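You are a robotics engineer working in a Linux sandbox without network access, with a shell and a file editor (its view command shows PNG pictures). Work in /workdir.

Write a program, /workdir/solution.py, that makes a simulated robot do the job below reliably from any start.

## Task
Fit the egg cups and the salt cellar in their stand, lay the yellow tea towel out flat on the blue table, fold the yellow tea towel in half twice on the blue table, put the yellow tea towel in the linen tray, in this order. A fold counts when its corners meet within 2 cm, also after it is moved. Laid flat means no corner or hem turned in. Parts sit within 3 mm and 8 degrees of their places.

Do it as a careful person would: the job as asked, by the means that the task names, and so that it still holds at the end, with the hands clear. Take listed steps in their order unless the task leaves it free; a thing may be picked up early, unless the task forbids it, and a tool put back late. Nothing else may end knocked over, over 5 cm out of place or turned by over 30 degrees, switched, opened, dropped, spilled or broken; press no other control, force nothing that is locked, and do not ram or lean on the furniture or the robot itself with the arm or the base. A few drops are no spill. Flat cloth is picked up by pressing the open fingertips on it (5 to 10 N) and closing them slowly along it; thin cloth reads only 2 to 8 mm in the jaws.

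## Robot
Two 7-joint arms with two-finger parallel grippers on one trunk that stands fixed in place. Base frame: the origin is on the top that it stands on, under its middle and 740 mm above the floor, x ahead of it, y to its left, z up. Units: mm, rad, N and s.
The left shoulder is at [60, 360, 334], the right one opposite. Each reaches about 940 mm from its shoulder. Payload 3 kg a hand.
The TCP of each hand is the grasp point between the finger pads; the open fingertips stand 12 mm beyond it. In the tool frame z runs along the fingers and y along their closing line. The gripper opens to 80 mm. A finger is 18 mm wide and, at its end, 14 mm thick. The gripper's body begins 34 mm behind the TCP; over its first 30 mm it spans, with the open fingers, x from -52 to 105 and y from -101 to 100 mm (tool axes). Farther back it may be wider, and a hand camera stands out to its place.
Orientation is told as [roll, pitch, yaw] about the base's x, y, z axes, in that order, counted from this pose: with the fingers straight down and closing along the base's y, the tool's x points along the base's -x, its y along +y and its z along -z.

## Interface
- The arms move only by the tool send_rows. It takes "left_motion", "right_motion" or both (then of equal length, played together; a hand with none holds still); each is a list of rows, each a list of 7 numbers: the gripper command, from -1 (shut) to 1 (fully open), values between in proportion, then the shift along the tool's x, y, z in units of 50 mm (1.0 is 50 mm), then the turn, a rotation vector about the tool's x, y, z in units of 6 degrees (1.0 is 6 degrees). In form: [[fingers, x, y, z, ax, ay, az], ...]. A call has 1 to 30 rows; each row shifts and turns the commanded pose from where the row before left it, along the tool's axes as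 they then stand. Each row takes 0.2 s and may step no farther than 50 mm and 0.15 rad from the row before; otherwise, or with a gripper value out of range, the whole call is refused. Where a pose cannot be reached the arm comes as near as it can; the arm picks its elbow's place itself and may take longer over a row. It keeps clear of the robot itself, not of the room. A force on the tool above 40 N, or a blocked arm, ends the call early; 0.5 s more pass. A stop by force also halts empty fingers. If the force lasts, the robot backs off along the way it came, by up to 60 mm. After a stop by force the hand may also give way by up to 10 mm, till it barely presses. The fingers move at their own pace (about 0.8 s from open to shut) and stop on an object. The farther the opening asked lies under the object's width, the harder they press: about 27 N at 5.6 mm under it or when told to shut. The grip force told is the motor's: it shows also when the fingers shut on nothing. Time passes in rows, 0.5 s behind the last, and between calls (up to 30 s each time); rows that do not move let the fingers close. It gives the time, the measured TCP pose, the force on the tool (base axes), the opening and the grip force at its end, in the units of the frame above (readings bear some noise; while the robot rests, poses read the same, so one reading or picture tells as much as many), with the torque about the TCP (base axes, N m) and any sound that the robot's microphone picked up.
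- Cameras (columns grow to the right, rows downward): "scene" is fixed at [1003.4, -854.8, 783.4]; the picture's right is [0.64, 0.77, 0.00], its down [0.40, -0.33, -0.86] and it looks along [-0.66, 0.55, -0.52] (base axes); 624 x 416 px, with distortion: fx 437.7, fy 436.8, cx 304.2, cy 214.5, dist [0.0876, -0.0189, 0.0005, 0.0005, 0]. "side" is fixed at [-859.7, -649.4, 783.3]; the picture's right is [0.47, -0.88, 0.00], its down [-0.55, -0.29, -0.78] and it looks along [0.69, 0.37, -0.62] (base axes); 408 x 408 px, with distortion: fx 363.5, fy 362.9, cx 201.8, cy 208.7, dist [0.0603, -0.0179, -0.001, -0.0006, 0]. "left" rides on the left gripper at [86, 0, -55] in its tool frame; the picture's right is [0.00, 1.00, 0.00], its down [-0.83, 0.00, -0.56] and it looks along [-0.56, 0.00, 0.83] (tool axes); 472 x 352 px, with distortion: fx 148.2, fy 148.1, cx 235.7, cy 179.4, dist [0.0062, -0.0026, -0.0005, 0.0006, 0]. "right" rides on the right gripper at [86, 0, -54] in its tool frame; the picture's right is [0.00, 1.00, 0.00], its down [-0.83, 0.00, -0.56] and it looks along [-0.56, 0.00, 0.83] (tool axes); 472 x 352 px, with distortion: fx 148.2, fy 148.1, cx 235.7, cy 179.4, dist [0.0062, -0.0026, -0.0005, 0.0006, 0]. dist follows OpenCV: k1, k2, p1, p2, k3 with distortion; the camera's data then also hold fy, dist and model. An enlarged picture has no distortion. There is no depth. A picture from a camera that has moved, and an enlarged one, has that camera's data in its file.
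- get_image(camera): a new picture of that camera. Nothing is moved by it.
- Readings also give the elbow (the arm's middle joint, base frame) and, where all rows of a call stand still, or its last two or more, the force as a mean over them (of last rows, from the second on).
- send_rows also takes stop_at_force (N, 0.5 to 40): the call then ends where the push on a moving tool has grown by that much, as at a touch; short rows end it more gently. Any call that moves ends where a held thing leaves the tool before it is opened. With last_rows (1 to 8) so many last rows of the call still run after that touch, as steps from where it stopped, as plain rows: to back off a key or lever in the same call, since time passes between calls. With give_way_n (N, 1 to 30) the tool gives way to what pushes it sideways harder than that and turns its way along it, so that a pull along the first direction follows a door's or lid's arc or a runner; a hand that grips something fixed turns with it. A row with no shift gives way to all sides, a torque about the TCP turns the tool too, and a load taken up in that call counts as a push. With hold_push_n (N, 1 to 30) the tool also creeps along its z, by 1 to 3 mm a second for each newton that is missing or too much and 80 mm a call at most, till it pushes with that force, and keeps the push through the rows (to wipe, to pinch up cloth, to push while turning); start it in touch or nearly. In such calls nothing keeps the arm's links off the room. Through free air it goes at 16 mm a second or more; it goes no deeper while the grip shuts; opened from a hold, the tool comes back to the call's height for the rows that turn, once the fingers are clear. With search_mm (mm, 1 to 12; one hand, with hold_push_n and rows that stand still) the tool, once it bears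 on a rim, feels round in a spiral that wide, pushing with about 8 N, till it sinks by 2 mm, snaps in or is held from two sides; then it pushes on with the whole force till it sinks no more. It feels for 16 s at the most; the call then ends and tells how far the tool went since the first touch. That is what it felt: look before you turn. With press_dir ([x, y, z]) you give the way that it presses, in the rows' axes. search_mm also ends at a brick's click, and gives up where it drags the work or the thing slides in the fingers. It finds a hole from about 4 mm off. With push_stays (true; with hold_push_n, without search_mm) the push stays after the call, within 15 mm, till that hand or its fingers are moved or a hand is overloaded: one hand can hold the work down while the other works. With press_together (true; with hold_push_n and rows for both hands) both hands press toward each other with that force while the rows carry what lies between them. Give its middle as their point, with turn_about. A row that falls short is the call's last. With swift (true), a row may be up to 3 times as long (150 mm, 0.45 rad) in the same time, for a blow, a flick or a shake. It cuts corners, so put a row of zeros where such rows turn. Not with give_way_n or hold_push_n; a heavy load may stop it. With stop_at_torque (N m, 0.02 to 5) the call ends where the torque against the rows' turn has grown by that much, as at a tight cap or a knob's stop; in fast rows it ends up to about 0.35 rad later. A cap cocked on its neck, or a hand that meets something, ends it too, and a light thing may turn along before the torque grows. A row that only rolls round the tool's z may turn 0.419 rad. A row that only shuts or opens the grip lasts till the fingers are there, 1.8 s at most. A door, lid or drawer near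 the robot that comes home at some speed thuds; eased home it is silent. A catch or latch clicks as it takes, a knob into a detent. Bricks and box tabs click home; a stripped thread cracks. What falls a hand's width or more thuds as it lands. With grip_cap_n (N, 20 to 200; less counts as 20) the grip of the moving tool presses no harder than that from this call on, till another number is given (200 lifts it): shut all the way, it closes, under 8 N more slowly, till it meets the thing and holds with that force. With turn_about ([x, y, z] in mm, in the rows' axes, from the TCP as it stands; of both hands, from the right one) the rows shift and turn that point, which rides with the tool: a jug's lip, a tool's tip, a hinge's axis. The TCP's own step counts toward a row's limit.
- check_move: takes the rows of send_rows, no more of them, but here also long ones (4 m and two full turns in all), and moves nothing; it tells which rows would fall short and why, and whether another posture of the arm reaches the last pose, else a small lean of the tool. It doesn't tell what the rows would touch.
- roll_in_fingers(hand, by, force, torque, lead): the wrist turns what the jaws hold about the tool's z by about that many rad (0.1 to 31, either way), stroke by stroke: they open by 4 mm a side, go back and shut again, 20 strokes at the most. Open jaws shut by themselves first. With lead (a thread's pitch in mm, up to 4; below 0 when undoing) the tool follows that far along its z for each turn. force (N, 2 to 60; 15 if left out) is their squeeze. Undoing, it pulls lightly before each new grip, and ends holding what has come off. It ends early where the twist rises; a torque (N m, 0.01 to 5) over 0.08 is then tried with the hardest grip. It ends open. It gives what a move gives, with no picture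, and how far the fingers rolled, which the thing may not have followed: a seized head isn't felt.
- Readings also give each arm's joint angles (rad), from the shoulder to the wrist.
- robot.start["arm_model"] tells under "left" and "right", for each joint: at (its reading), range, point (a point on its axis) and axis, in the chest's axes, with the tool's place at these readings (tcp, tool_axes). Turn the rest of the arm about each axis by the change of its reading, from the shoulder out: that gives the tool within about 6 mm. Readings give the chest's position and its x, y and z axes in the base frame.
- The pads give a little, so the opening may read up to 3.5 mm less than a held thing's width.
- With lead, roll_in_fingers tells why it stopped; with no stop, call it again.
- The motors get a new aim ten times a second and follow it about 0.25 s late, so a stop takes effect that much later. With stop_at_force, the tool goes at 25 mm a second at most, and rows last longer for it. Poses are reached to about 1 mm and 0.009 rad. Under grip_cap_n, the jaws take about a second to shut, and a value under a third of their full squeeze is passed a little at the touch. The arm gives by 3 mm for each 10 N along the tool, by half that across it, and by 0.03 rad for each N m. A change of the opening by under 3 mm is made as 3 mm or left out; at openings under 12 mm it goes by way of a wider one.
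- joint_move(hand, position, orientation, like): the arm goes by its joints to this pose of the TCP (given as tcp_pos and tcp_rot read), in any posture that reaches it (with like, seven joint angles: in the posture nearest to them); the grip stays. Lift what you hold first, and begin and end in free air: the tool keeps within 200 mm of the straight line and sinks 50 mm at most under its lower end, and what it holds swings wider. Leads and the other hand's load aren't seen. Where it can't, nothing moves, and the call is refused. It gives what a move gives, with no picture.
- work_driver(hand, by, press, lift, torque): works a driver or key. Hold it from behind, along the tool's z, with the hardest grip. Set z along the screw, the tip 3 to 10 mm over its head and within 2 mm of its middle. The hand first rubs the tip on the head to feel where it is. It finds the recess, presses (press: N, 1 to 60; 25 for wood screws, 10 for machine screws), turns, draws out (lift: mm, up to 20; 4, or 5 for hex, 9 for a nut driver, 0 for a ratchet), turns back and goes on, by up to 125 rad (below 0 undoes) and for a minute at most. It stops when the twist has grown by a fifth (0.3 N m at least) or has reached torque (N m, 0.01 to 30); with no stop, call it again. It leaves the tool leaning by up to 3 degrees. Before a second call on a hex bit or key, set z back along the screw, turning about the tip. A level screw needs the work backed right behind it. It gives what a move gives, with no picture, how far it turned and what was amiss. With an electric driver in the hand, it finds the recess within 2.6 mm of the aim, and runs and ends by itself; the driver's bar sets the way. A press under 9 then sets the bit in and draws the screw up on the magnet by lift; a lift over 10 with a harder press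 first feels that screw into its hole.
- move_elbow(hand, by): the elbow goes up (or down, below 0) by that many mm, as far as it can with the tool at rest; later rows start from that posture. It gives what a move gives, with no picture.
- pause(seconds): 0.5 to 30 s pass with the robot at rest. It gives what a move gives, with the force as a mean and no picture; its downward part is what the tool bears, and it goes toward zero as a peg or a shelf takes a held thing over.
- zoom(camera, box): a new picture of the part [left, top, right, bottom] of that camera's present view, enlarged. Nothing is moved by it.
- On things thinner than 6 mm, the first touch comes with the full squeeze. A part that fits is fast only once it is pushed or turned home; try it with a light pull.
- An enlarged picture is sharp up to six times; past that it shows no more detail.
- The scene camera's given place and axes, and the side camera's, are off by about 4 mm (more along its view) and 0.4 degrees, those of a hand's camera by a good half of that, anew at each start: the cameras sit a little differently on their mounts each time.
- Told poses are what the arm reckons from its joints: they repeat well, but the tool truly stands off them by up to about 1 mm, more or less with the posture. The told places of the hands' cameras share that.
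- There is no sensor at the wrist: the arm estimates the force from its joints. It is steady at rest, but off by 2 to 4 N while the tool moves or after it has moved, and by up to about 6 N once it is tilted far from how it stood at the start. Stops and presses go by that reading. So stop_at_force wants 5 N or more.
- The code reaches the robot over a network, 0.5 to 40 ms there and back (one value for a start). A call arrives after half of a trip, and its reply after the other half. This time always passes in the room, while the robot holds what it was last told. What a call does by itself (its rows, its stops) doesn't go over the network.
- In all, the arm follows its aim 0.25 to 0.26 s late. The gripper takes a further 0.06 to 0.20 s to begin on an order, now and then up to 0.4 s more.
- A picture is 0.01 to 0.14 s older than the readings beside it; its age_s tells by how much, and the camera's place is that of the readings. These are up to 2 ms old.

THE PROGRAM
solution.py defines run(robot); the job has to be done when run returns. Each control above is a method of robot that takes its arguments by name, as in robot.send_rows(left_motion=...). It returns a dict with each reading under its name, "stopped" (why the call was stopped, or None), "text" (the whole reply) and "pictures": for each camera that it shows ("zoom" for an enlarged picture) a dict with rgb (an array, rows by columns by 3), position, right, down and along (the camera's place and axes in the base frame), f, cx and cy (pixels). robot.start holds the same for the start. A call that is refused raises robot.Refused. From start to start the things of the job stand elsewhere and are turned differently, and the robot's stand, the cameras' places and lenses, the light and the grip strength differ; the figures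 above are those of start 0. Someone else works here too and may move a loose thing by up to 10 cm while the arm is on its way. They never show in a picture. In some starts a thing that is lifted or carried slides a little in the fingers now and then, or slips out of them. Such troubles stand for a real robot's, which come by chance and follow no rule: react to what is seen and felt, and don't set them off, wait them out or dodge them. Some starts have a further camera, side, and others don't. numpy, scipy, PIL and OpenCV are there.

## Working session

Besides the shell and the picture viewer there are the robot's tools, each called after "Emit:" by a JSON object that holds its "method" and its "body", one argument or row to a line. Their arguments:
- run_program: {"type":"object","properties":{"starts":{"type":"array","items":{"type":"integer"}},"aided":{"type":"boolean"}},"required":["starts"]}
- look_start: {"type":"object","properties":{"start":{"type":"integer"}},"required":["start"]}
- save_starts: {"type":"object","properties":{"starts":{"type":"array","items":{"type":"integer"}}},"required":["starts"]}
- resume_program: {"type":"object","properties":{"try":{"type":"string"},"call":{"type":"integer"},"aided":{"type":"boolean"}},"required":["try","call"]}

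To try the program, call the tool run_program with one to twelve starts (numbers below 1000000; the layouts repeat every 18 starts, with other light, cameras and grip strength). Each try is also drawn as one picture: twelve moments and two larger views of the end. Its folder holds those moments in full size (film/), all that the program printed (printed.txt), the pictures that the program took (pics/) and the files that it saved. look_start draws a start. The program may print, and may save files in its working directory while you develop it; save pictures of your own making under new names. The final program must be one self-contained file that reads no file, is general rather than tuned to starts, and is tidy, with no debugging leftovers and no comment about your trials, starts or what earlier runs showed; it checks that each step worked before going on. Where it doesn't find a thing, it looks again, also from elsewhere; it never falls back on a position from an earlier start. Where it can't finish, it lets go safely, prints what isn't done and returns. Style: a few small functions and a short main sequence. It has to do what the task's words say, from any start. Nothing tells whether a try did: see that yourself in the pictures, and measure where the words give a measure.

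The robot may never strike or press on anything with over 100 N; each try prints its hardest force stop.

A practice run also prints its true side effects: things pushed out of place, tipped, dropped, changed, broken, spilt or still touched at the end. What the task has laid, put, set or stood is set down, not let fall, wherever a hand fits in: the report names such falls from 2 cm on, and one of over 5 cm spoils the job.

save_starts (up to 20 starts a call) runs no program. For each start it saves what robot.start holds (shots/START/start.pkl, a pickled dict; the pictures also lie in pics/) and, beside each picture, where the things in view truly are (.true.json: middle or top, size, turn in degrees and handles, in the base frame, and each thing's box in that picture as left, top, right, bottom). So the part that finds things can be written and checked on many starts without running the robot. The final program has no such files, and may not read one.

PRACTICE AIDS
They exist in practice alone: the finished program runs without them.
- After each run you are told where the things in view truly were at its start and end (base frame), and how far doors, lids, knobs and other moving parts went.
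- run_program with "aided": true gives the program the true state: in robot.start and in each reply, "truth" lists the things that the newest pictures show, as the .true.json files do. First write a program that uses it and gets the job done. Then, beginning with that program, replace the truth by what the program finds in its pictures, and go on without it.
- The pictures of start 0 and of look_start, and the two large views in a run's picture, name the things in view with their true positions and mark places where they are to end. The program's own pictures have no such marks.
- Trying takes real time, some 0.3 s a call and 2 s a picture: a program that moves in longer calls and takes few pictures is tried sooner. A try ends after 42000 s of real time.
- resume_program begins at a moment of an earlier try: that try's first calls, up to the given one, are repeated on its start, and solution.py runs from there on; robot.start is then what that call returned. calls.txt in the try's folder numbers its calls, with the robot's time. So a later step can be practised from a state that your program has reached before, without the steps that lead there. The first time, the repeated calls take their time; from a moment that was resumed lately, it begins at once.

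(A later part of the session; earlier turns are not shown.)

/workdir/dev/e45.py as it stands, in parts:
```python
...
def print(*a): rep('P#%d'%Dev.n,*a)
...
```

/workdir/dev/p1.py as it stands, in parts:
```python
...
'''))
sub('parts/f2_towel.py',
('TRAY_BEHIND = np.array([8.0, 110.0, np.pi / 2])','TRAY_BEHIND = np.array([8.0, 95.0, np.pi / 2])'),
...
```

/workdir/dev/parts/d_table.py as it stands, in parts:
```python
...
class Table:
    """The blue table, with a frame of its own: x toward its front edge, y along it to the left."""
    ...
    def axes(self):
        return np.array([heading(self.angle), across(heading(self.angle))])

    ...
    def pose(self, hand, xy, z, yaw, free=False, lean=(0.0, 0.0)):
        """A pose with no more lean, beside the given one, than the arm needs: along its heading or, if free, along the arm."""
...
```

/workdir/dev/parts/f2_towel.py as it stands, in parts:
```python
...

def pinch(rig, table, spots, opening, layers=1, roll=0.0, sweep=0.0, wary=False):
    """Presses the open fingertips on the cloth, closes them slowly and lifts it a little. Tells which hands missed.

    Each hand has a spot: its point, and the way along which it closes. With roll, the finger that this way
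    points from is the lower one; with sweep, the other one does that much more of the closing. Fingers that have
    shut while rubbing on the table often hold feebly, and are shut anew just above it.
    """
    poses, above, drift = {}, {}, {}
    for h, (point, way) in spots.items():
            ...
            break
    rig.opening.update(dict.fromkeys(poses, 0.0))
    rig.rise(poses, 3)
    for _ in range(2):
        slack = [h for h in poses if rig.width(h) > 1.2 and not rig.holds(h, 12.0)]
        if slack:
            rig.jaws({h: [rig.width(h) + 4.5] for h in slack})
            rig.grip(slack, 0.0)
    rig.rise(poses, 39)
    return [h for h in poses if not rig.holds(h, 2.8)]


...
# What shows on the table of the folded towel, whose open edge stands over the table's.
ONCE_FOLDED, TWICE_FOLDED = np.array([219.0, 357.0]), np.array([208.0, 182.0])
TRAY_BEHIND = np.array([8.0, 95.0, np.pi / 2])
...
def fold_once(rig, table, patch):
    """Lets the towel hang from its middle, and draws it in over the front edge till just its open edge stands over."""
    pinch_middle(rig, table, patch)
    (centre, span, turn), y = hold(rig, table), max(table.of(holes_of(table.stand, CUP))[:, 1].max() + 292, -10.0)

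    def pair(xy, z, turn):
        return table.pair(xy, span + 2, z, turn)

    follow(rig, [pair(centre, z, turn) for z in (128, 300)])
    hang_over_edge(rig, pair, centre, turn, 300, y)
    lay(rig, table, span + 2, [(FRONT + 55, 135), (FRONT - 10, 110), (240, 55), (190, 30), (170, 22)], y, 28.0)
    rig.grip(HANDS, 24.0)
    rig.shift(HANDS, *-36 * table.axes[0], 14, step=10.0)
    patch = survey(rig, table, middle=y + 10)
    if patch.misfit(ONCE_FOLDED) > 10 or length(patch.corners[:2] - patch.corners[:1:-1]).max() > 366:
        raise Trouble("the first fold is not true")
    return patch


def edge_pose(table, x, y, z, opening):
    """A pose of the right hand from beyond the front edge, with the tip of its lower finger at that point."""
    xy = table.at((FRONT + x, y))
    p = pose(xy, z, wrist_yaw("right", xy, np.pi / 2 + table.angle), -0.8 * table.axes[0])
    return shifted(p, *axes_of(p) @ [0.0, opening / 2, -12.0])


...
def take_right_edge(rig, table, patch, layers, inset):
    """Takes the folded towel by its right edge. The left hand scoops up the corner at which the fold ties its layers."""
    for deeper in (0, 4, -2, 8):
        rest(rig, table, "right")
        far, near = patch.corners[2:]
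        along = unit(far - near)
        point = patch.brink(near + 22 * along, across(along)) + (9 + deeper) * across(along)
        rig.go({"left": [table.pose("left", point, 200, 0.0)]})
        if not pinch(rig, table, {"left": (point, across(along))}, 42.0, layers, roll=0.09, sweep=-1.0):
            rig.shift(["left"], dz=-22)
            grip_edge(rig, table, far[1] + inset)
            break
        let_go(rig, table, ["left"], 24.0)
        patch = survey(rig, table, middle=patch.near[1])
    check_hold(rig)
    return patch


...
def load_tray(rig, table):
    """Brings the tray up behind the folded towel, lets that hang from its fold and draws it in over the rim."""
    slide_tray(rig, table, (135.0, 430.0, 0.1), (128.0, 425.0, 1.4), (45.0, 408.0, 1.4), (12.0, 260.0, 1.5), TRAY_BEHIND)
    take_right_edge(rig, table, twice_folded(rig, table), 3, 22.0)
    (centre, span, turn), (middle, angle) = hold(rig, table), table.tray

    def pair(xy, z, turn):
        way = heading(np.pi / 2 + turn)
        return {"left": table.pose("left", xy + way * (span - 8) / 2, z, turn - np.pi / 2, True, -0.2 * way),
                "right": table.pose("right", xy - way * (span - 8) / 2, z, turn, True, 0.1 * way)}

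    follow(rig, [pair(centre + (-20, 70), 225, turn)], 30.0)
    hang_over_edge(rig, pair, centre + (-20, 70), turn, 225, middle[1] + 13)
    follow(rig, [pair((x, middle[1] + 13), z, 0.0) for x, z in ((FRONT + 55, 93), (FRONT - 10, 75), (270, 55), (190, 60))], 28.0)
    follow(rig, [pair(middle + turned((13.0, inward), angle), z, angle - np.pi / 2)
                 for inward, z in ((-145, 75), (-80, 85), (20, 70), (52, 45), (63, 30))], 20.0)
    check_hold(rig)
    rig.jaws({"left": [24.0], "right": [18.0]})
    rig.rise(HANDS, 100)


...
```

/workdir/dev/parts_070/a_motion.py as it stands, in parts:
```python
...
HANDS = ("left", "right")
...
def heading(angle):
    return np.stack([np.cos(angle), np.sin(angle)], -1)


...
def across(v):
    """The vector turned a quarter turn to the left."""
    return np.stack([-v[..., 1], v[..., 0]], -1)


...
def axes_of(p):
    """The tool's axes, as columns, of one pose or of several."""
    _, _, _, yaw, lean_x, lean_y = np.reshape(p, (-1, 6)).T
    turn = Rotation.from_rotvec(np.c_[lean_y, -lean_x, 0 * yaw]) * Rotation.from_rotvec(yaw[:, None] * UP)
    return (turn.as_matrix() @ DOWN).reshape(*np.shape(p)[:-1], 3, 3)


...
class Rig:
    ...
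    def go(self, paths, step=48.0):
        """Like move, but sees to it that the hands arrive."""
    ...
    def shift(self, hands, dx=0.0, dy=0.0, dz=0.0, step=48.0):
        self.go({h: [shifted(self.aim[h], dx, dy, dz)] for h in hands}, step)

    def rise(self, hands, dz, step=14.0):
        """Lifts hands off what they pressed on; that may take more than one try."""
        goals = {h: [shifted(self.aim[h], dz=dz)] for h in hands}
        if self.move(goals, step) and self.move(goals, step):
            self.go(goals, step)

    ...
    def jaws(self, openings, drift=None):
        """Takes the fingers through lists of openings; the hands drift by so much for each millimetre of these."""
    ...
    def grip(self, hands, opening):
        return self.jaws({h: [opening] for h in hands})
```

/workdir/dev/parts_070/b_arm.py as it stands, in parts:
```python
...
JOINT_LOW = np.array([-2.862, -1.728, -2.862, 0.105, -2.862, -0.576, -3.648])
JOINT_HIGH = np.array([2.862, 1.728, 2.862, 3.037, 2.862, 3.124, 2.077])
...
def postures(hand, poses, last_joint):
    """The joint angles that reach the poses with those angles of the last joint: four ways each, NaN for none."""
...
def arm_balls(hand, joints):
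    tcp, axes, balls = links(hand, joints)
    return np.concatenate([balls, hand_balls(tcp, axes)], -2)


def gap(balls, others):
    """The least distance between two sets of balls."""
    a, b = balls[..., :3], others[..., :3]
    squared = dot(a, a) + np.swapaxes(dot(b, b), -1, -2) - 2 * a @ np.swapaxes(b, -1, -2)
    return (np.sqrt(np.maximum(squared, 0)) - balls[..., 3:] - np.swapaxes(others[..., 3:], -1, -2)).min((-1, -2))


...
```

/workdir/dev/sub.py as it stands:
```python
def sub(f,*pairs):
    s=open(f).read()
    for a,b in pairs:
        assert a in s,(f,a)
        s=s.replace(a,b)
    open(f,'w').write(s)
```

```bash
cd /workdir/dev; awk '/^def pinch_middle/,/^def towel_in_tray/' parts_065/f2_towel.py | tail -75; for r in 170 173 177 179; do echo $r; grep -v '^F#\|^e[0-9]\|^seat\|^c' ../runs/065_start$r/rep.txt | tail -22 | tr '\n' ';' | cut -c1-700; echo; done; cat ../runs/067*/rep.txt ../runs/068*/rep.txt | cut -c1-140
```

```text
        raise Trouble("the right arm cannot get to the table's edge")
    rig.opening[hand] = 80.0
    rig.go({hand: [edge_pose(table, 62, y, 15, 80)]})
    rig.go({hand: [edge_pose(table, x, y, -38, 80) for x in (50, 10)]}, step=15.0)
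    rig.go({hand: [edge_pose(table, 10, y, 5, 80)]}, step=6.0)
    rig.jaws({hand: CLOSING}, {hand: axes_of(rig.aim[hand])[:, 1] / 2})
    check_hold(rig, [hand])


def fold_again(rig, table, patch):
    """Folds the doubled towel. A pinch would miss its lower layer, so a ridge is first raised in both from the edge."""
    way, y = unit(patch.far - patch.near), patch.far[1]
    near = patch.brink(patch.near, way) + 13 * way
    rig.go({"right": [table.pose("right", (260, y - 260), 300, np.pi / 2)], "left": [table.pose("left", near, 200, 0.0)]})
    rig.go({"left": [table.pose("left", near, 100, 0.0)]})
    grip_edge(rig, table, y)
    if all(pinch(rig, table, {"left": (near + deeper * way, across(way))}, 58.0, layers=2) for deeper in (0, 4, 8)):
        raise Trouble("the fold cannot be picked up")
    held = rig.aim["left"]
    rig.go({"right": [edge_pose(table, x, y, 37, 0) for x in (2, -25)],
            "left": [pitched(held[:2] + x * table.axes[0], held[2] - 3, held[3], 0.08) for x in (-7, -35)]}, step=12.0)
    rig.grip(["right"], 24.0)
    rig.shift(["right"], *50 * table.axes[0], 8, step=15.0)
    near = table.of(rig.aim["left"])
    way = unit((FRONT - 25, y) - near)
    ridge = table.pair(near + 111 * way, 222, 26, angle_of(way) + np.pi / 2)["right"]
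    rig.opening["right"] = 80.0
    rig.go({"right": [edge_pose(table, 30, y, 90, 0), shifted(ridge, *20 * table.axes[0], 54)]})
    rig.go({"right": [ridge]}, step=20.0)
    rig.jaws({"right": CLOSING})
    rig.shift(["right"], dz=25)
    check_hold(rig)
    if rig.width("right") < TWO_LAYERS:
        raise Trouble("only one layer of the towel is in the fingers")
    lay_hanging(rig, table, TOWEL[0] / 2, (FRONT - 176, MIDDLE - 30))
    rig.rise(HANDS, 30)
    patch = survey(rig, table)
    if patch.misfit(TOWEL / 2) > 10:
        raise Trouble("the second fold is not true")
    return patch


def pinch_fold(rig, table, patch, deeper):
    """Takes the folded towel by the ends of its fold, its near edge: one finger scoops that up against the other."""
    along = unit(patch.corners[3] - patch.corners[0])
    inward = across(along)
    points = {"left": patch.corners[0] + 22 * along, "right": patch.corners[3] - 30 * along}
    spots = {h: (patch.brink(points[h], inward) + (9 + deeper) * inward, inward) for h in HANDS}
    rig.go({h: [table.pose(h, spots[h][0], 130, angle_of(along * SIDE[h]))] for h in HANDS})
    return not pinch(rig, table, spots, 42.0, layers=3, roll=0.09, sweep=-1.0) and rig.width("right") > TWO_LAYERS


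def load_tray(rig, table, patch):
    """Brings the tray up behind the folded towel and draws that in over the rim."""
    along = unit(patch.corners[0] - patch.corners[3])
    beside = np.r_[patch.near + across(along) * (TRAY_HALF[1] + 46), angle_of(along)]
    slide_tray(rig, table, (145.0, 420.0, 0.1), (135.0, 415.0, np.pi / 2), (65.0, 380.0, np.pi / 2), beside)
    for deeper in (0, 3, -2, 6):
        patch = survey(rig, table)
        if patch.misfit(TOWEL / 2) > 12:
            raise Trouble("the towel is no longer folded true")
        if pinch_fold(rig, table, patch, deeper):
            break
        let_go(rig, table, opening=24.0)
    check_hold(rig)
    centre, angle = table.tray
    span = hold(rig, table)[1] + 2
    follow(rig, [table.pair(centre + turned((-6.0, inward), angle), span, z, angle - np.pi / 2)
                 for inward, z in ((-145, 75), (-80, 85), (20, 70), (60, 45), (76, 28))], 20.0)
    check_hold(rig)
    rig.grip(HANDS, 24.0)
    rig.rise(HANDS, 100)


def towel_in_tray(rig, table):
170
span 484;in;!64 N  #321 pinch_middle;pmid l2.7/28 rX;pmid r2.7/27;sv#350 A0.44 [360,220,362,216] m3;FOLD1 [9,15];pfol l3.6/19;sv#384 A0.28 [257,185,262,193] m9;F2 G20 x[0,11,9,-2] y[0,5,1,-4] z[1,2,3,15];tray #398 [1,73,86];sv#402 A0.27 [256,185,261,192] m8;pfol l4.2/28 rX;sv#422 A0.27 [257,185,260,192] m8;pfol l4.5/28 r4.5/18;LD G23 x[0,3,2,-15] y[0,4,3,0] z[6,9,10,22];intray 3238 0;CHECK [21,6,2,22,5,23];tray #457 [102,308,-8];intray 3485 0;CHECK [22,6,2,23,5,24];END #461 0.26 top 22 [22,2,6,23] [22,6,2,23,5,24] t 674;

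173
in;pcor l2.7/19 r2.0/29;span 495;out;pmid l2.7/25 r2.3/29;sv#284 A0.45 [360,220,361,221] m2;FOLD1 [5,5];pfol l2.0/25;sv#326 A0.26 [252,180,257,182] m4;F2 G19 x[0,-19,-3,-7] y[0,-1,2,0] z[1,1,7,8];sv#340 A0.26;PAT G19 x[0,-19,-3,-7] y[0,-1,2,0] z[1,1,7,8];tray #354 [3,78,84];sv#358 A0.26 [252,179,257,181] m4;pfol l3.5/29 r3.9/4;LD G19 x[0,-19,-18,-4] y[0,-4,0,5] z[6,7,12,15];intray 3042 0;CHECK [15,19,11,6,19,19];tray #394 [129,424,6];intray 3161 0;CHECK [16,20,11,6,20,18];END #398 0.26 top 37 [16,11,20,6] [16,20,11,6,20,18] t 587;

177
FOLD1 [2,11];pfol l2.6/28;sv#412 A0.26 [258,181,254,185] m5;F2 G25 x[0,0,-22,-4] y[0,0,-11,-9] z[1,3,4,9];sv#426 A0.26;PAT G25 x[0,0,-22,-4] y[0,0,-11,-9] z[1,3,4,9];tray #440 [2,93,84];sv#445 A0.25 [250,179,248,179] m4;pfol l10.1/35 r2.3/41;sv#462 A0.26 [250,179,247,185] m6;pfol l3.2/42 r2.6/42;sv#479 A0.27 [252,181,260,189] m7;pfol l3.2/37 r2.3/41;sv#498 A0.27 [260,185,253,189] m8;pfol l3.2/42 r12.2/37;LD G40 x[0,3,-20,-31] y[0,7,-13,-14] z[6,7,9,13];intray 3576 0;CHECK [24,40,8,12,35,30];tray #530 [53,432,17];intray 2896 0;CHECK [24,40,8,13,35,30];END #534 0.28 top 28 [24,8,40,13] [24,40,8,13,35,30] t 814;

179
FOLD1 [8,16];pfol l3.5/32;sv#525 A0.27 [257,182,260,188] m6;F2 G20 x[0,8,11,-8] y[0,5,3,-3] z[1,3,5,7];sv#539 A0.27;PAT G20 x[0,8,11,-8] y[0,4,3,-3] z[1,3,5,7];tray #553 [-2,83,84];sv#557 A0.27 [252,182,258,187] m5;pfol l4.1/33 r2.2/11;sv#574 A0.27 [256,184,259,188] m6;pfol l4.1/33 r2.5/33;sv#592 A0.27 [254,184,259,188] m7;pfol l4.1/33 r2.2/24;sv#612 A0.27 [258,184,260,188] m6;pfol l4.6/10 r3.8/33;LD G46 x[0,15,19,-27] y[0,10,10,6] z[6,8,9,13];intray 3076 0;CHECK [46,18,4,29,22,42];tray #645 [152,381,26];intray 3206 0;CHECK [45,18,4,27,21,42];END #649 0.27 top 25 [45,4,18,27] [45,18,4,27,21,42] t 972;

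VAR load=1
patch [[155,205],[372,201],[372,-158],[152,-156]]
p l1.7/31
left G358 x[396,399,404,401] y[-153,200,195,-158] z[-15,-17,-9,-6]
grips 21 1.7 4.3 G353 x[401,399,404,399] y[-147,200,195,-151] z[24,-17,-9,25]
top G268 x[395,398,405,393] y[19,209,204,20] z[169,-19,-11,170]
laid G53 x[398,405,409,400] y[190,213,210,190] z[34,-13,1,34] 4.3
open G57 x[405,400,406,408] y[192,215,210,192] z[31,-21,-13,30]
sv#35 A0.21
F2 G13 x[403,397,402,404] y[207,214,211,212] z[-12,-22,-17,-15] [182,210,180,204]
tray #50 [8,61,90]
grip 8.6 G33 x[416,401,416,416] y[196,194,200,204] z[5,-24,-4,-4]
hang G60 x[249,269,266,267] y[204,168,194,201] z[316,273,307,305]
over G61 x[-62,-32,-53,-59] y[-56,-27,-35,-35] z[326,282,313,310]
laid G58 x[-48,-6,-46,-60] y[199,215,212,197] z[29,7,28,16]
LD G56 x[-54,-13,-57,-65] y[207,219,216,199] z[22,6,16,12]
EXC #3 KeyError('linen tray inside') ['resumed', 'true_tray']
```

```bash
cd /workdir/dev; cat > p2.py <<'EOF'
from sub import sub
sub('parts/f2_towel.py',
('roll=0.0, sweep=0.0, wary=False):','roll=0.0, sweep=0.0, wary=False, rise=39.0):'),
('    rig.rise(poses, 39)\n','    rig.rise(poses, rise)\n'),
('np.array([219.0, 357.0]), np.array([208.0, 182.0])','np.array([226.0, 357.0]), np.array([212.0, 182.0])'),
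('(240, 55), (190, 30), (170, 22)], y, 28.0)','(235, 55), (183, 30), (163, 22)], y, 28.0)'),
('''    rig.go({hand: [edge_pose(table, 10, y, 5, 80)]}, step=6.0)
    rig.jaws({hand: [70, 60, 50, 40, 30, 20, 12, 0, 0]}, {hand: axes_of(rig.aim[hand])[:, 1] / 2})
''','''    rig.go({hand: [edge_pose(table, x, y, z, 80) for x, z in ((8, 3), (0, 8))]}, step=6.0)
    rig.jaws({hand: [70, 60, 50, 40, 30, 20, 12]}, {hand: axes_of(rig.aim[hand])[:, 1] / 2})
    rig.grip([hand], 0.0)
'''),
('''roll=0.09, sweep=-1.0):
            rig.shift(["left"], dz=-22)
''','''roll=0.09, sweep=-1.0, rise=17.0):
'''),
('''        way = heading(np.pi / 2 + turn)
        return {"left": table.pose("left", xy + way * (span - 8) / 2, z, turn - np.pi / 2, True, -0.2 * way),
                "right": table.pose("right", xy - way * (span - 8) / 2, z, turn, True, 0.1 * way)}
''','''        way = heading(np.pi / 2 + turn)
        lean = np.interp(z, (35, 90, 225), (0.22, 0.32, 0.5)) * (way + 0.9 * across(way))
        return {"left": table.pose("left", xy + way * (span - 5) / 2, z, turn - np.pi / 2, True, -0.2 * way),
                "right": table.pose("right", xy - way * (span - 5) / 2, z, turn, True, lean)}
'''),
('(20, 70), (52, 45), (63, 30))]','(20, 70), (55, 48), (66, 34))]'),
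('''    rig.jaws({"left": [24.0], "right": [18.0]})
    rig.rise(HANDS, 100)''','''    rig.jaws({"left": [30.0], "right": [64.0]})
    rig.rise(HANDS, 100)'''))
EOF
python3 p2.py; cat > t37.py <<'EOF'
import glob,sys
exec(''.join(open(f).read() for f in sorted(glob.glob('parts/*.py'))))
np.set_printoptions(precision=2,suppress=True,linewidth=200)
TS=dict(A=Table((210,-100),0),B=Table((290,134),-np.pi/4),C=Table((290,205),-np.pi/4))
def nat(h,p):
    J=postures(h,p[None],np.linspace(JOINT_LOW[6],JOINT_HIGH[6],1500))[0]
    ok=((J>JOINT_LOW)&(J<JOINT_HIGH)).all(1)&(J[:,5]>-.3)&(abs(J[:,4])<2.2)
    if not ok.any(): return None
    J=J[ok]; return J[np.argmin(abs(J[:,2])+.01*abs(J[:,4]))]
span=185
for k,table in TS.items():
    def pair(xy, z, turn):
        way = heading(np.pi / 2 + turn)
        lean = np.interp(z, (35, 90, 225), (0.22, 0.32, 0.5)) * (way + 0.9 * across(way))
        return {"left": table.pose("left", xy + way * (span - 5) / 2, z, turn - np.pi / 2, True, -0.2 * way),
                "right": table.pose("right", xy - way * (span - 5) / 2, z, turn, True, lean)}
    for x,y,z,t in ((265,115,225,1.57),(306,113,225,.78),(430,108,225,0),(430,108,93,0),(190,108,60,0),(88,108,85,0),(-12,108,70,0),(-58,108,34,0)):
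        P=pair(np.array([x,y]),z,t); L,R=P['left'],P['right']; jl,jr=nat('left',L),nat('right',R)
        f=lambda p:','.join('%d'%v for v in np.degrees(p[4:]@table.axes.T))
        if jl is None or jr is None: print(k,x,z,'none',jl is None,jr is None); continue
        print(k,x,z,'g%3d'%gap(arm_balls('left',jl),arm_balls('right',jr)),f(L),jl,f(R),jr,'low',[int((b[:-4,2]-b[:-4,3]).min()) for b in (arm_balls('left',jl),arm_balls('right',jr))])
EOF
python3 t37.py
```

```text
A 265 225 g 13 11,0 [ 0.85 -0.11 -0.01  2.54 -0.27  0.59  1.05] -23,-21 [ 0.66  0.74 -0.    1.2  -0.05  1.75 -0.91] low [236, 217]
A 306 225 g 73 8,-8 [ 0.62 -0.1   0.01  2.56  0.07  0.49 -0.23] -38,2 [ 0.43  0.67 -0.    1.35  0.3   1.72 -0.4 ] low [236, 208]
A 430 225 g 73 0,-11 [ 0.39  0.34  0.    1.91  0.25  0.82 -1.35] -25,28 [ 0.28  0.57 -0.01  1.55  0.61  1.39  0.05] low [236, 208]
A 430 93 g 56 0,-11 [ 0.41  0.58 -0.    1.93  0.34  0.58 -1.45] -16,18 [ 0.36  0.69 -0.    1.68  0.49  0.99  0.04] low [104, 94]
A 190 60 g 17 0,-11 [ 0.74  0.28  0.    2.61  0.89  0.19 -1.7 ] -13,15 [ 0.64  0.31  0.    2.5   0.79  0.51 -0.08] low [71, 66]
A 88 85 g 37 0,-11 [ 0.99  0.07 -0.    2.85  1.05  0.13 -1.63] -16,17 [ 0.83  0.09 -0.02  2.74  1.02  0.5  -0.14] low [96, 87]
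A -12 70 g 29 -8,3 [ 1.19  0.01 -0.09  2.95  0.31  0.32 -0.76] -18,9 [ 1.12  0.05 -0.02  2.87  1.03  0.42  0.11] low [88, 84]
A -58 34 g 17 -6,7 [ 1.28  0.16  0.    2.95  0.36  0.21 -0.64] -14,2 [1.33 0.19 0.   2.86 1.14 0.29 0.2 ] low [53, 51]
B 265 225 g 70 11,0 [ 0.56 -0.02 -0.01  2.47  0.1   0.51 -0.32] -27,-20 [ 0.42  0.77  0.    1.18  0.31  1.7  -0.4 ] low [236, 212]
B 306 225 g 73 8,-8 [ 0.45  0.23 -0.01  2.09  0.27  0.76 -1.32] -38,2 [ 0.3   0.41 -0.    1.82  0.63  1.3   0.01] low [236, 208]
B 430 225 g 74 9,-8 [ 0.48  0.79  0.    1.2   0.23  1.04 -1.98] -25,28 [ 0.24  0.21 -0.01  2.16  0.96  0.83  0.32] low [240, 208]
B 430 93 g 37 8,-9 [ 0.49  0.99  0.    1.18  0.25  0.89 -2.02] -16,18 [ 0.31  0.46 -0.    2.13  0.86  0.55  0.35] low [107, 94]
B 190 60 g 45 0,-11 [ 0.39  0.5  -0.    2.14  0.33  0.61 -2.25] -13,15 [0.84 0.44 0.   2.31 1.13 0.24 0.53] low [71, 66]
B 88 85 g 54 0,-11 [ 0.3   0.26  0.    2.46  0.35  0.54 -2.36] -16,17 [1.05 0.4  0.   2.31 1.29 0.19 0.59] low [96, 87]
B -12 70 g 46 0,-11 [ 0.21  0.15 -0.    2.72  0.42  0.42 -2.55] -14,16 [ 1.25  0.49 -0.    2.24  1.14  0.11  0.91] low [81, 75]
B -58 34 g 43 0,-11 [ 0.17  0.23  0.    2.78  0.6   0.29 -2.77] -11,12 [1.3  0.6  0.   2.18 0.74 0.09 1.36] low [45, 45]
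C 265 225 g 68 11,0 [ 0.43 -0.11 -0.01  2.57  0.15  0.5  -0.49] -26,-12 [ 0.5   0.77 -0.    1.18  0.37  1.54 -0.36] low [236, 215]
C 306 225 g 73 8,-8 [ 0.33  0.16 -0.01  2.18  0.28  0.76 -1.45] -38,2 [ 0.41  0.47 -0.01  1.72  0.67  1.27  0.09] low [236, 208]
C 430 225 g 73 2,-10 [ 0.4   0.77 -0.    1.2   0.2   1.22 -2.03] -25,28 [0.35 0.26 0.01 2.1  0.99 0.75 0.4 ] low [237, 208]
C 430 93 g 52 0,-11 [ 0.4   0.97 -0.    1.18  0.21  1.08 -2.06] -16,18 [ 0.44  0.52 -0.    2.05  0.86  0.52  0.47] low [104, 94]
C 190 60 g 49 0,-11 [ 0.26  0.46 -0.    2.21  0.31  0.59 -2.36] -13,15 [0.91 0.53 0.   2.17 0.96 0.24 0.78] low [71, 66]
C 88 85 g 50 0,-11 [ 0.15  0.23  0.    2.51  0.31  0.54 -2.48] -16,17 [1.1  0.5  0.   2.16 1.05 0.19 0.88] low [96, 87]
C -12 70 g 46 0,-11 [ 0.01  0.14  0.01  2.73  0.34  0.44 -2.67] -14,16 [1.25 0.6  0.   2.07 0.76 0.14 1.3 ] low [81, 75]
C -58 34 g 46 0,-11 [-0.05  0.22 -0.    2.79  0.46  0.31 -2.85] -11,12 [1.28 0.71 0.   1.97 0.38 0.18 1.7 ] low [45, 45]
```

```bash
cd /workdir/dev; cat parts/e2_parts.py parts/e3_fit.py
```

```text
# ---------------------------------------------------------------- seeing the cups and the salt cellar

def probe(view, grid, floor, offsets):
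    """The colours at points set off from a grid: away from the camera, to its left and up. Also, where all are seen."""
    away = unit(grid - view.position[:2])[..., None, :]
    offsets = np.asarray(offsets, float)
    points = grid[..., None, :] + away * offsets[:, :1] + across(away) * offsets[:, 1:2]
    colour, seen = view.sample(lifted(points, floor + offsets[:, 2]))
    return colour, seen.all(-1)


def rings(radii, z, angles):
    return np.vstack([lifted(radius * heading(angles), z) for radius in radii])


def evenly(scores):
    """The mean of scores, less something for their being uneven."""
    return np.maximum(0, scores.mean(-1) - scores.std(-1) / 2)


def cup_score(view, grid, floor):
    """How much each point looks like the place of an egg cup: a white rim that is darker within."""
    colour, seen = probe(view, grid, floor, rings((17.5, 21.5, 26), 52, np.arange(12) * np.pi / 6))
    inner, rim, outer = np.split(colour, 3, axis=-2)
    paler = np.tanh(np.minimum(rim[..., 0] - inner[..., 0], length((rim - outer)[..., :2])) / 0.2)
    return np.where(seen, evenly(paler) * (abs(rim[..., 1:].mean(-2)).max(-1) < 0.4), np.nan)


def salt_score(view, grid, floor):
    """How much each point looks like the place of the salt cellar: a barrel, bluer than the table, under a metal cap."""
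    barrel = [(-14, 0, 33), (-13, 0, 43), (-12, 0, 51), (-10, 7, 48), (-10, -7, 48), (-11, 8, 38), (-11, -8, 38)]
    beside = [(0, v, z) for v in (-19, 19) for z in (22, 32, 42)]
    foot_and_cap = [(-19, 0, 0), (-16, 9, 0), (-16, -9, 0), (-11, 0, 62), (-9, 6, 61), (-9, -6, 61)]
    colour, seen = probe(view, grid, floor, barrel + beside + foot_and_cap)
    around = colour[..., 7:, 1].reshape(*seen.shape, 4, 3).mean(-1).min(-1, keepdims=True)
    around = np.minimum(around, np.percentile(view.colour[..., 1], 20) + 0.1 + 0.3 * (floor > 0))
    return np.where(seen, np.tanh((around - colour[..., :7, 1]).mean(-1) / 0.3), np.nan)


def flanks(outline, out):
    """Points that far outside a part's outline: along it from its foot, to the side, and toward the camera."""
    return np.array([(z, side * (radius + out), 0.0) for z, radius in outline for side in (-1, 1)])


def hoop(z, radius):
    """Such points round the side of a part that faces the camera."""
    return np.insert(radius * heading(np.pi / 2 + np.linspace(-0.9, 0.9, 5)), 0, z, axis=1)


def contrast(first, second, enough):
    return np.tanh(length((first - second)[..., :2] * [0.5, 1.0]) / enough)


def warmer(first, second):
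    return np.tanh((first - second)[..., 1] / 0.35)


def lying_cup_score(colours):
    """How much the colours at such points look like an egg cup: a white bowl with a blue band, and a foot."""
    outline = ((3, 15.5), (25, 16), (31, 19), (37, 20.5))
    inner = colours(flanks(outline, -4))
    edges = contrast(inner, colours(flanks(outline, 4)), 0.25) * (abs(inner[..., 1]) < 0.5)
    return evenly(edges) * np.maximum(0, warmer(colours(hoop(37, 20.5)), colours(hoop(44.5, 22))).mean(-1))


def lying_salt_score(colours):
    """How much the colours at such points look like the salt cellar: a blue barrel that ends in a grey dome."""
    outline = ((4, 12.5), (18, 14), (32, 14.5), (52, 11.5))
    inner = colours(flanks(outline, -3.5))
    barrel = evenly(warmer(colours(flanks(outline, 3.5)), inner)) * (inner[..., 1].mean(-1) < -0.35)
    foot = warmer(*[colours([(z, 0, -12), (z, 0, 12)]).max(-2) for z in (-3, 3)])
    neck = warmer(colours(hoop(61, 11)), colours(hoop(53, 11.5))).mean(-1)
    dome = contrast(*[colours(lifted(radius * heading(np.linspace(-1.2, 1.2, 7)) + [59, 0])) for radius in (8, 14)], 0.15)
    return barrel * 0.2 * (1 + foot + neck + 2 * evenly(dome))


def axis_of(lie):
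    """The axis of a part that lies. A lie is its middle, the heading from its foot to its top, and the rise of that."""
    return lifted(heading(lie[..., 3]) * np.cos(lie[..., 4:]), np.sin(lie[..., 4]))


@dataclasses.dataclass(eq=False)
class Kind:
    """A kind of part: how it is told and how surely, where it is gripped, its radii, and how it comes to lie."""
    name: str
    score: object
    lying_score: object
    doubt: float
    height: float
    grip: float
    opening: float
    radius: float
    foot: float
    hole: float
    lying_height: float
    lying_rise: float

    def find(self, views, grid, floor):
        """The points of a grid where such a part stands in all the views that show them; the plainest first."""
        maps = np.array([self.score(view, grid, floor) for view in views])
        found = []
        for view, scores in zip(views, np.nan_to_num(maps)):
            while scores.max() > 0.45:
                near = length(grid - grid.reshape(-1, 2)[scores.argmax()])
                weights = np.maximum(0, scores - 0.85 * scores.max()) * (near < 15)
                xy = (grid * weights[..., None]).sum((0, 1)) / weights.sum()
                support = np.nanmean([scores.max(), *maps[:, near < 12].max(-1)])
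                if support > 0.45:
                    found.append((support - length(xy - view.position[:2]) / 3000, xy))
                scores[near < 46] = 0
        return [xy for _, xy in sorted(found, key=lambda sighting: -sighting[0])]

    def rate(self, view, lies):
        """How much a view shows such a part in these lies; NaN where it cannot tell."""
        axis = axis_of(lies)
        side = unit(np.cross(axis, lies[..., :3] - view.position))
        frame = np.stack([axis, side, np.cross(axis, side)], -2)

        def colours(points):
            colour, seen = view.sample(lies[..., None, :3] + (np.array(points) - [self.height / 2, 0, 0]) @ frame)
            return np.where(seen[..., None], colour, np.nan)

        return self.lying_score(colours)

    def find_lying(self, views, grid, floor):
        """The lies in which such a part shows at points of a grid; the plainest first."""
        middles = lifted(grid, floor + self.lying_height)
        busy = ndimage.morphological_gradient(top_view(views, middles)[0][..., 1], 9) > 0.3
        lies = np.stack([lifted(lifted(middles, turn), self.lying_rise) for turn in YAWS], -2)
        maps = np.zeros((len(views), *lies.shape[:-1]))
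        maps[:, busy] = [self.rate(view, lies[busy]) for view in views] if busy.any() else 0
        scores = ndimage.maximum_filter(np.nan_to_num(maps), (1, 3, 3, 1)).sum(0) / np.maximum(np.isfinite(maps).sum(0), 2)
        found = []
        while scores.max() > (0.22 if self is CUP else 0.3):
            found.append(lies.reshape(-1, 5)[scores.argmax()])
            scores[length(grid - found[-1][:2]) < 36] = 0
        return found

    def fit_lying(self, views, guess):
        """The lie, near a guess or its reverse, that fits the views best, and how plainly it shows in them."""
        lies = guess + np.outer((0, np.pi), (0, 0, 0, 1, 0))
        for spread in (1.0, 0.6, 0.4, 0.25, 0.15, 0.08):
            lies = RANDOM.choice(lies, 8000) + RANDOM.normal(size=(8000, 5)) * spread * [10, 10, 6, 0.3, 0.3]
            scores = np.nan_to_num([self.rate(view, lies) for view in views]).mean(0)
            lies = lies[np.argsort(-scores)[:50]]
        return np.median(lies[np.cos(lies[:, 3] - lies[0, 3]) > 0], axis=0), scores.max()


CUP = Kind("an egg cup", cup_score, lying_cup_score, doubt=4.5, height=52.0, grip=45.0, opening=66.0,
           radius=24.0, foot=16.0, hole=17.5, lying_height=19.0, lying_rise=0.12)
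SALT = Kind("the salt cellar", salt_score, lying_salt_score, doubt=7.0, height=70.0, grip=62.0, opening=52.0,
            radius=16.0, foot=12.5, hole=14.0, lying_height=14.0, lying_rise=-0.08)
STAND_TOP, HOLE_FLOOR = 16.0, 8.0
OUTLOOKS = [("right", 0.0), ("right", -0.9), ("right", 1.2), ("left", 0.0), ("left", -1.1), ("right", 0.5), ("right", -0.45)]


def round_edge(view, guess, reach, z, radius, spread, weights=None):
    """The middle of a round edge, told from its side toward the camera: by any change, or by these weights of colour."""
    grid = lattice(guess - reach, guess + reach, reach / 24)
    colour, _ = probe(view, grid, z, rings((radius - 0.5, radius + 0.5), 0, np.pi + np.linspace(-spread, spread, 25)))
    change = np.subtract(*np.split(colour, 2, axis=-2))
    scores = np.tanh((length(change[..., :2]) if weights is None else change @ weights) / 0.15).mean(-1)
    return grid.reshape(-1, 2)[ndimage.gaussian_filter(scores, 1).argmax()]


def square(xy, reach, z):
    return lifted(xy + QUARTERS * reach, z)


def holes_of(stand, kind):
    centre, angle = stand
    return centre + turned(QUARTERS * 40 if kind is CUP else np.zeros((1, 2)), angle)


def nearest(points, xy):
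    return points[np.argmin(length(points - xy))]


class Part:
    """A part that stands on a floor of some height or, with a lie, has fallen over."""

    def __init__(self, kind, xy, floor=0.0, lie=None):
        self.kind, self.xy, self.floor, self.lie = kind, xy, floor, lie

    def along(self, z):
        """The point of its axis that far from its foot."""
        if self.lie is None:
            return lifted(self.xy, self.floor + z)
        return self.lie[:3] + (z - self.kind.height / 2) * axis_of(self.lie)

    def balls(self):
        radius = self.kind.radius
        return np.array([(*self.along(z), radius) for z in (radius, self.kind.height + 3 - radius)])


class Setting:
    """The stand and the parts that sit in it, stand elsewhere or have fallen over, as far as the views show them."""

    def __init__(self, table, views, salt_seated):
        def off_tray(points):
            return inside(table.of(points), *table.tray, TRAY_HALF) < -20

        def add(candidates, count):
            for part in candidates:
                apart = all(length(part.xy - p.xy) > 35 + 8 * (part.lie is not None and part.kind is p.kind) for p in parts)
                if sum(p.kind is part.kind for p in parts) < count and off_tray(part.xy) and apart:
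                    parts.append(part)

        *self.stand, plain = STAND.find(views, lambda g, _: (inside(table.of(g), 0, 0, TABLE_HALF) > 40) & off_tray(g))
        grid = table.at(lattice((-260, -615), (370, 200), 2.0))
        parts = [Part(SALT, self.stand[0], HOLE_FLOOR)] if salt_seated else []
        add(self.standing(CUP, views, grid), 4)
        if len(views) > 2:
            add(self.lying(CUP, views, grid[::2, ::2]), 4)
            add(self.lying(SALT, views, grid[::2, ::2]), 1)
        add(self.standing(SALT, views, grid), 1)
        self.seated = [p for p in parts if p.floor == HOLE_FLOOR]
        self.fallen = [p for p in parts if p.lie is not None]
        self.loose = [p for p in parts if p not in self.seated + self.fallen]
        self.whole = plain > 0.3 and len(parts) == 5

    def on_stand(self, points):
        return inside(points, *self.stand, STAND.half) > 0

    def standing(self, kind, views, grid):
        for xy in kind.find(views, grid, HOLE_FLOOR * self.on_stand(grid)[..., None]):
            seated = length(holes_of(self.stand, kind) - xy).min() < kind.doubt + 4
            yield Part(kind, xy, HOLE_FLOOR if seated else STAND_TOP * self.on_stand(xy))

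    def lying(self, kind, views, grid):
        return [Part(kind, lie[:2], lie=lie) for lie in kind.find_lying(views, grid, STAND_TOP * self.on_stand(grid))]

    def others(self, part=None):
        return [p for p in self.seated + self.fallen + self.loose if p is not part]

    def things(self, but=None):
        return [p.balls() for p in self.others(but)]

    def hole_for(self, part):
        """The free hole that is nearest to a part on the stand, else to the right arm's foot; or None."""
        free = [hole for hole in holes_of(self.stand, part.kind) if all(length(hole - p.xy) > 38 for p in self.others(part))]
        return nearest(np.array(free), part.xy if part.floor else SHOULDER["right"][:2]) if free else None


def survey_parts(rig, table, attempt, salt_seated):
    """Looks at the parts from more and more sides, till all are found. Only a close look tells if the salt sits well."""
    field = [(x, y) for x in (-150 - 50 * bool(attempt), 380) for y in (-600, 150 * bool(attempt))]
    field, views = lifted(table.at(field)), []
    for k in np.roll(range(len(OUTLOOKS)), attempt // 2):
        hand, turn = OUTLOOKS[k]
        foot = table.of(SHOULDER[hand])
        way = angle_of(np.array([100.0, -200.0]) - foot) + turn
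        rest(rig, table, OTHER[hand])
        if hover(rig, table, hand, foot + 310 * heading(way), 380, way + np.pi):
            views.append(look(rig, hand, field))
            setting = Setting(table, views, salt_seated)
            if setting.whole and (not attempt or not setting.loose or len(views) > 2):
                return setting
    return Setting(table, views + fixed_views(rig, field), salt_seated)


# ---------------------------------------------------------------- fitting the parts in their stand

PITCHES = np.array([0.0, 0.2, -0.2, 0.4, -0.4, 0.6, -0.6, 0.8, -0.8, -1.0])
FITTING_PITCHES = 4
NEAREST_HOLE = 160.0
SURVEYS = 16
LYING_GRIP = 43.0
# For taking a part that lies: whether the hand's camera looks toward its top (1) or its foot (-1), and the hand's pitch.
LYING_TAKES = list(itertools.product((1, -1), (0.4, 0.25, 0.0, -0.4, -0.8)))


class Reach:
    """A way for a hand to come down on a point: its pose there, its posture above, and what that costs."""

    def __init__(self, hand, low, joints, cost):
        self.hand, self.low, self.joints, self.cost = hand, low, joints, cost

    def approach(self, rig, table):
        rest(rig, table, OTHER[self.hand])
        if not travel(rig, table, self.hand, self.joints):
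            return False
        self.low[3] = wrap(self.low[3], rig.aim[self.hand][3])
        return rig.can({self.hand: [self.low]})


def backed(low):
    """A pose above another, from which the fingers point at it."""
    return shifted(low, dz=80.0) - np.concatenate([85 * axes_of(low)[..., :2, 2], 0 * low[..., 2:]], -1)


def straight(low):
    return [shifted(low, dz=80.0), low, backed(low)]


def slanting(low):
    return [backed(low), low]


def sideways(low):
    return [low + np.pad(80 * across(heading(low[:, 3])), ((0, 0), (0, 4))), low]


def fan(xy, z, pitches):
    return np.array([[pitched(xy, z, yaw, pitch) for yaw in YAWS] for pitch in pitches])


def reaches(rig, table, hand, rows, things, path=straight, margin=24.0):
    """For each row of poses, the best way for a hand to come to one of them by that kind of path."""
    low = rows.reshape(-1, 6)
    space = Space(table, hand, rest_posture(table, OTHER[hand]), things)
    joints, costs = space.best_postures(np.stack(path(low), 1), margin)
    costs = costs + np.nan_to_num(abs(joints[:, 6] - joints_of(rig, hand)[6])) + 15 * length(low[:, 4:])
    best = costs.reshape(len(rows), -1).argmin(1) + np.arange(len(rows)) * rows.shape[1]
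    return [Reach(hand, low[k], joints[k], costs[k]) for k in best]


def come_to(rig, table, rows, things, path=straight):
    """Brings whichever hand is fittest to the beginning of a reach, and tells that; or None."""
    options = sorted((r for hand in HANDS for r in reaches(rig, table, hand, rows, things, path)), key=lambda r: r.cost)
    return next((r for r in options if r.cost < 160 and r.approach(rig, table)), None)


def free_spot(table, setting, part):
    """A bare place on the table that both hands reach with ease."""
    grid = lattice((100, -200), (320, 200), 10.0).reshape(-1, 2)
    others = [p.xy for p in setting.others(part)] + [*holes_of(setting.stand, CUP)]
    room = np.minimum(length(grid[:, None] - table.of(others)).min(1), 30 - inside(grid, *table.tray, TRAY_HALF))
    return table.at(grid[np.argmin(length(grid - [200, -50]) + 5 * np.maximum(0, 130 - room))])


def standing_moves(rig, table, setting, part, hole):
    """Ways to take a part and bring it to a hole or, if that is too awkward, to a free spot; each with its cost."""
    kind, things, spot = part.kind, setting.things(part), free_spot(table, setting, part)
    for hand in HANDS:
        idle = 8 * (length(joints_of(rig, hand) - rest_posture(table, hand)) < 0.2)
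        takes = reaches(rig, table, hand, fan(part.xy, part.floor + kind.grip, PITCHES), things, slanting)
        if hole is not None:
            puts = reaches(rig, table, hand, fan(hole, HOLE_FLOOR + kind.grip, PITCHES[:FITTING_PITCHES]), things)
            yield from ((take.cost + put.cost + idle, take, put, True) for take, put in zip(takes, puts))
        if length(spot - part.xy) > 40:
            puts = reaches(rig, table, hand, fan(spot, kind.grip, PITCHES), things)
            yield from ((take.cost + put.cost + idle + 40, take, put, False) for take, put in zip(takes, puts))


def slab(centre, angle, half, top):
    """Balls that cover the top of a low, rectangular thing."""
    return lifted(lifted(centre + turned(lattice(12 - half, half, 27.0).reshape(-1, 2), angle), top - 18), 19.0)


def fallen_moves(rig, table, setting, part):
    """Ways to take a part that lies and to stand it on a free spot or, if that is too awkward, to lay it there."""
    (*xy, z), (turn, rise), spot = part.along(LYING_GRIP), part.lie[3:], free_spot(table, setting, part)
    things = setting.things(part) + [slab(*setting.stand, STAND.half, STAND_TOP),
                                     slab(table.at(table.tray[0]), table.tray[1] + table.angle, TRAY_HALF, 30.0)]
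    rows = np.array([[pitched(xy, max(z, 17.0), turn + np.pi * (side < 0), pitch)] for side, pitch in LYING_TAKES])
    for hand in HANDS:
        takes = reaches(rig, table, hand, rows, things, slanting, 10.0)
        for final_rise, height, detour in ((1.47, LYING_GRIP, 0), (part.kind.lying_rise, 22.0, 60)):
            pitches = [pitch + side * (final_rise - rise) for side, pitch in LYING_TAKES]
            puts = reaches(rig, table, hand, fan(spot, height, pitches), things, straight, 10.0)
            yield from ((take.cost + put.cost + detour, take, put, False) for take, put in zip(takes, puts))


def look_closely(rig, hand, part, reach):
    """Where a part stands, if it is still within that reach of where it was seen."""
    view = look(rig, hand, square(part.xy, reach + 45, 30))
    found = part.kind.find([view], lattice(part.xy - reach, part.xy + reach, 0.6), part.floor)
    if not found:
        raise Trouble(f"{part.kind.name} is no longer where it was")
    return found[0]


def take_part(rig, part, reach):
    hand, low, high = reach.hand, reach.low, rig.aim[reach.hand]
    if part.lie is None:
        low[:2] = part.xy = look_closely(rig, hand, part, 28.0)
    rig.opening[hand] = part.kind.opening
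    rig.go({hand: [shifted(low, *(-45 * axes_of(low)[:, 2]))]}, step=16.0)
    if rig.move({hand: [low]}, stop_at_force=10.0):
        raise Trouble(f"the fingers met something on their way to {part.kind.name}")
    rig.grip([hand], 0.0)
    rig.go({hand: [shifted(low, dz=14), high]}, step=24.0)
    check_part(rig, hand)


def check_part(rig, hand):
    if rig.width(hand) < 15 or not rig.holds(hand):
        raise Trouble("the part is not in the fingers")


def release_part(rig, hand, kind):
    """Opens the fingers and takes them up along their own line."""
    low = rig.aim[hand] = rig.measured(hand)
    rig.grip([hand], min(rig.width(hand) + 12, kind.opening))
    rig.go({hand: [shifted(low, dz=24), backed(low)]}, step=24.0)


def set_down(rig, hand, kind, low):
    """Lowers a part till it stands on whatever is under it."""
    rig.move({hand: [shifted(low, dz=14)]}, step=24.0, stop_at_force=12.0)
    rig.move({hand: [shifted(low, dz=-6)]}, step=3.0, stop_at_force=6.0)
    release_part(rig, hand, kind)


def refit_stand(rig, hand, setting):
    view = look(rig, hand, square(setting.stand[0], 90, STAND_TOP))
    centre, angle, plain = STAND.fit([view], *setting.stand)
    if plain < 0.25 or length(centre - setting.stand[0]) > 18:
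        raise Trouble("the stand is no longer where it was")
    setting.stand = centre, angle
    return view


def seat_part(rig, setting, kind, reach):
    """Brings the foot of the part over its hole, by seeing the two together, and lowers it in."""
    hand, low, hang = reach.hand, reach.low, kind.grip
    view = refit_stand(rig, hand, setting)
    hole = round_edge(view, nearest(holes_of(setting.stand, kind), low[:2]), 6.0, STAND_TOP, kind.hole, 2.2, [-1.0, 0.0, 0.0])
    tcp = rig.measured(hand)
    offset = round_edge(look(rig, hand, square(tcp[:2], 30, tcp[2] - hang)), tcp[:2], 8.0, tcp[2] - hang, kind.foot, 1.3) - tcp[:2]
    for attempt in range(4):
        rig.go({hand: [np.r_[hole - offset, STAND_TOP + hang + 10, low[3:]]]}, step=20.0)
        check_part(rig, hand)
        hole = round_edge(look(rig, hand, square(hole, 30, STAND_TOP)), hole, 3.0, STAND_TOP, kind.hole, 1.2, [-1.0, 0.0, 0.0])
        aim = np.r_[hole - offset + 1.2 * (attempt > 0) * heading(low[3] + 2.1 * attempt), STAND_TOP + hang + 3, low[3:]]
        rig.go({hand: [aim]}, step=4.0)
        rig.aim[hand] = rig.measured(hand)
        rig.move({hand: [aim, shifted(aim, dz=HOLE_FLOOR - STAND_TOP - 3.5)]}, step=2.0, stop_at_force=6.0)
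        sunk = rig.measured(hand)[2] - hang < HOLE_FLOOR + 3
        if sunk:
            break
    release_part(rig, hand, kind)
    refit_stand(rig, hand, setting)
    part = Part(kind, nearest(holes_of(setting.stand, kind), hole), HOLE_FLOOR)
    seen = part.xy if sunk else look_closely(rig, hand, part, 14.0)
    if length(seen - part.xy) < kind.doubt:
        setting.seated.append(part)
    else:
        setting.loose.insert(0, Part(kind, seen, STAND_TOP - 3))


def move_part(rig, table, setting, part, moves):
    """Carries out the best of such moves that has a free way. Tells whether there was one."""
    for cost, take, put, direct in sorted(moves, key=lambda move: move[0])[:14]:
        space = Space(table, take.hand, rest_posture(table, OTHER[take.hand]))
        if cost < 200 and space.way(take.joints, put.joints) and take.approach(rig, table):
            break
    else:
        return False
    hand, kind = take.hand, part.kind
    take_part(rig, part, take)
    try:
        if not put.approach(rig, table):
            raise Trouble(f"the arm cannot bring {kind.name} to its place")
        check_part(rig, hand)
        if direct:
            setting.loose.remove(part)
            seat_part(rig, setting, kind, put)
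            return True
    except Trouble:
        if rig.holds(hand) and take.approach(rig, table):
            set_down(rig, hand, kind, take.low)
        raise
    set_down(rig, hand, kind, put.low)
    part.xy, part.floor = put.low[:2], 0.0
    return True


def pick_up_fallen(rig, table, setting, part):
    """Sees from two places how a part lies, and takes it to a free spot. Tells whether it could."""
    reach = come_to(rig, table, fan(part.xy, 150.0, (0.0, -0.3, -0.6)), setting.things(), sideways)
    if reach:
        views = [look(rig, reach.hand, square(part.xy, 62, 20))]
        rig.go({reach.hand: [reach.low]})
        views.append(look(rig, reach.hand, square(part.xy, 62, 20)))
        part.lie, plain = part.kind.fit_lying(views, part.lie)
        if plain < 0.3:
            return False
    return move_part(rig, table, setting, part, fallen_moves(rig, table, setting, part))


def ease_stand(rig, table, setting):
    """Draws the stand a little away from an arm's foot, if its holes are too near that for any hand."""
    centre, angle = setting.stand
    foot = nearest(np.array([SHOULDER[h][:2] for h in HANDS]), centre)
    way = unit(centre - foot)
    shift = min(NEAREST_HOLE - length(holes_of(setting.stand, CUP) - foot).min(), 42 - table.eased)
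    if shift < 8 or setting.seated:
        return
    for part in setting.loose:
        if inside(part.xy, centre + shift * way, angle, STAND.half) > -(35 if part.kind is CUP else 75):
            move_part(rig, table, setting, part, standing_moves(rig, table, setting, part, None))
    point = centre + 42 * heading(wrap(angle, angle_of(way), np.pi / 2))
    reach = come_to(rig, table, fan(point, STAND_TOP + 13, [0.0]), setting.things())
    if reach:
        hand = reach.hand
        refit_stand(rig, hand, setting)
        rig.opening[hand] = 0.0
        rig.go({hand: [shifted(reach.low, dz=3)]}, step=16.0)
        rig.press([hand], 3.0)
        rig.move({hand: [shifted(rig.aim[hand], *shift * way)]}, step=4.0)
        drawn = (rig.measured(hand) - reach.low)[:2]
        rig.rise([hand], 110, step=24.0)
        rig.grip([hand], CUP.opening)
        setting.stand, table.eased = (centre + drawn, angle), table.eased + length(drawn)
        refit_stand(rig, hand, setting)


def fit_parts(rig, table, setting):
    """Fits the parts that stand about: the cups first, and beginning with those nearest to the stand."""
    ease_stand(rig, table, setting)
    for _ in range(10):
        parts = sorted(setting.loose, key=lambda p: (-p.floor, p.kind is SALT, length(p.xy - setting.stand[0])))
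        if not any(move_part(rig, table, setting, p, standing_moves(rig, table, setting, p, setting.hole_for(p))) for p in parts):
            return


def fill_stand(rig, table):
    """Works on the parts, and looks at them anew, till all of them sit in their stand."""
    salt_seated = False
    for attempt in range(SURVEYS):
        setting = survey_parts(rig, table, attempt, salt_seated)
        if len(setting.seated) == 5:
            table.stand, table.obstacles = setting.stand, np.vstack([table.obstacles, *setting.things()])
            return
        try:
            if not any(pick_up_fallen(rig, table, setting, part) for part in setting.fallen):
                fit_parts(rig, table, setting)
        except Trouble as trouble:
            print("Looking again, because", trouble)
            for hand in HANDS:
                if rig.aim[hand][2] < 120:
                    release_part(rig, hand, CUP)
        salt_seated = any(p.kind is SALT for p in setting.seated)
    raise Trouble("not all the parts sit in their stand")
```

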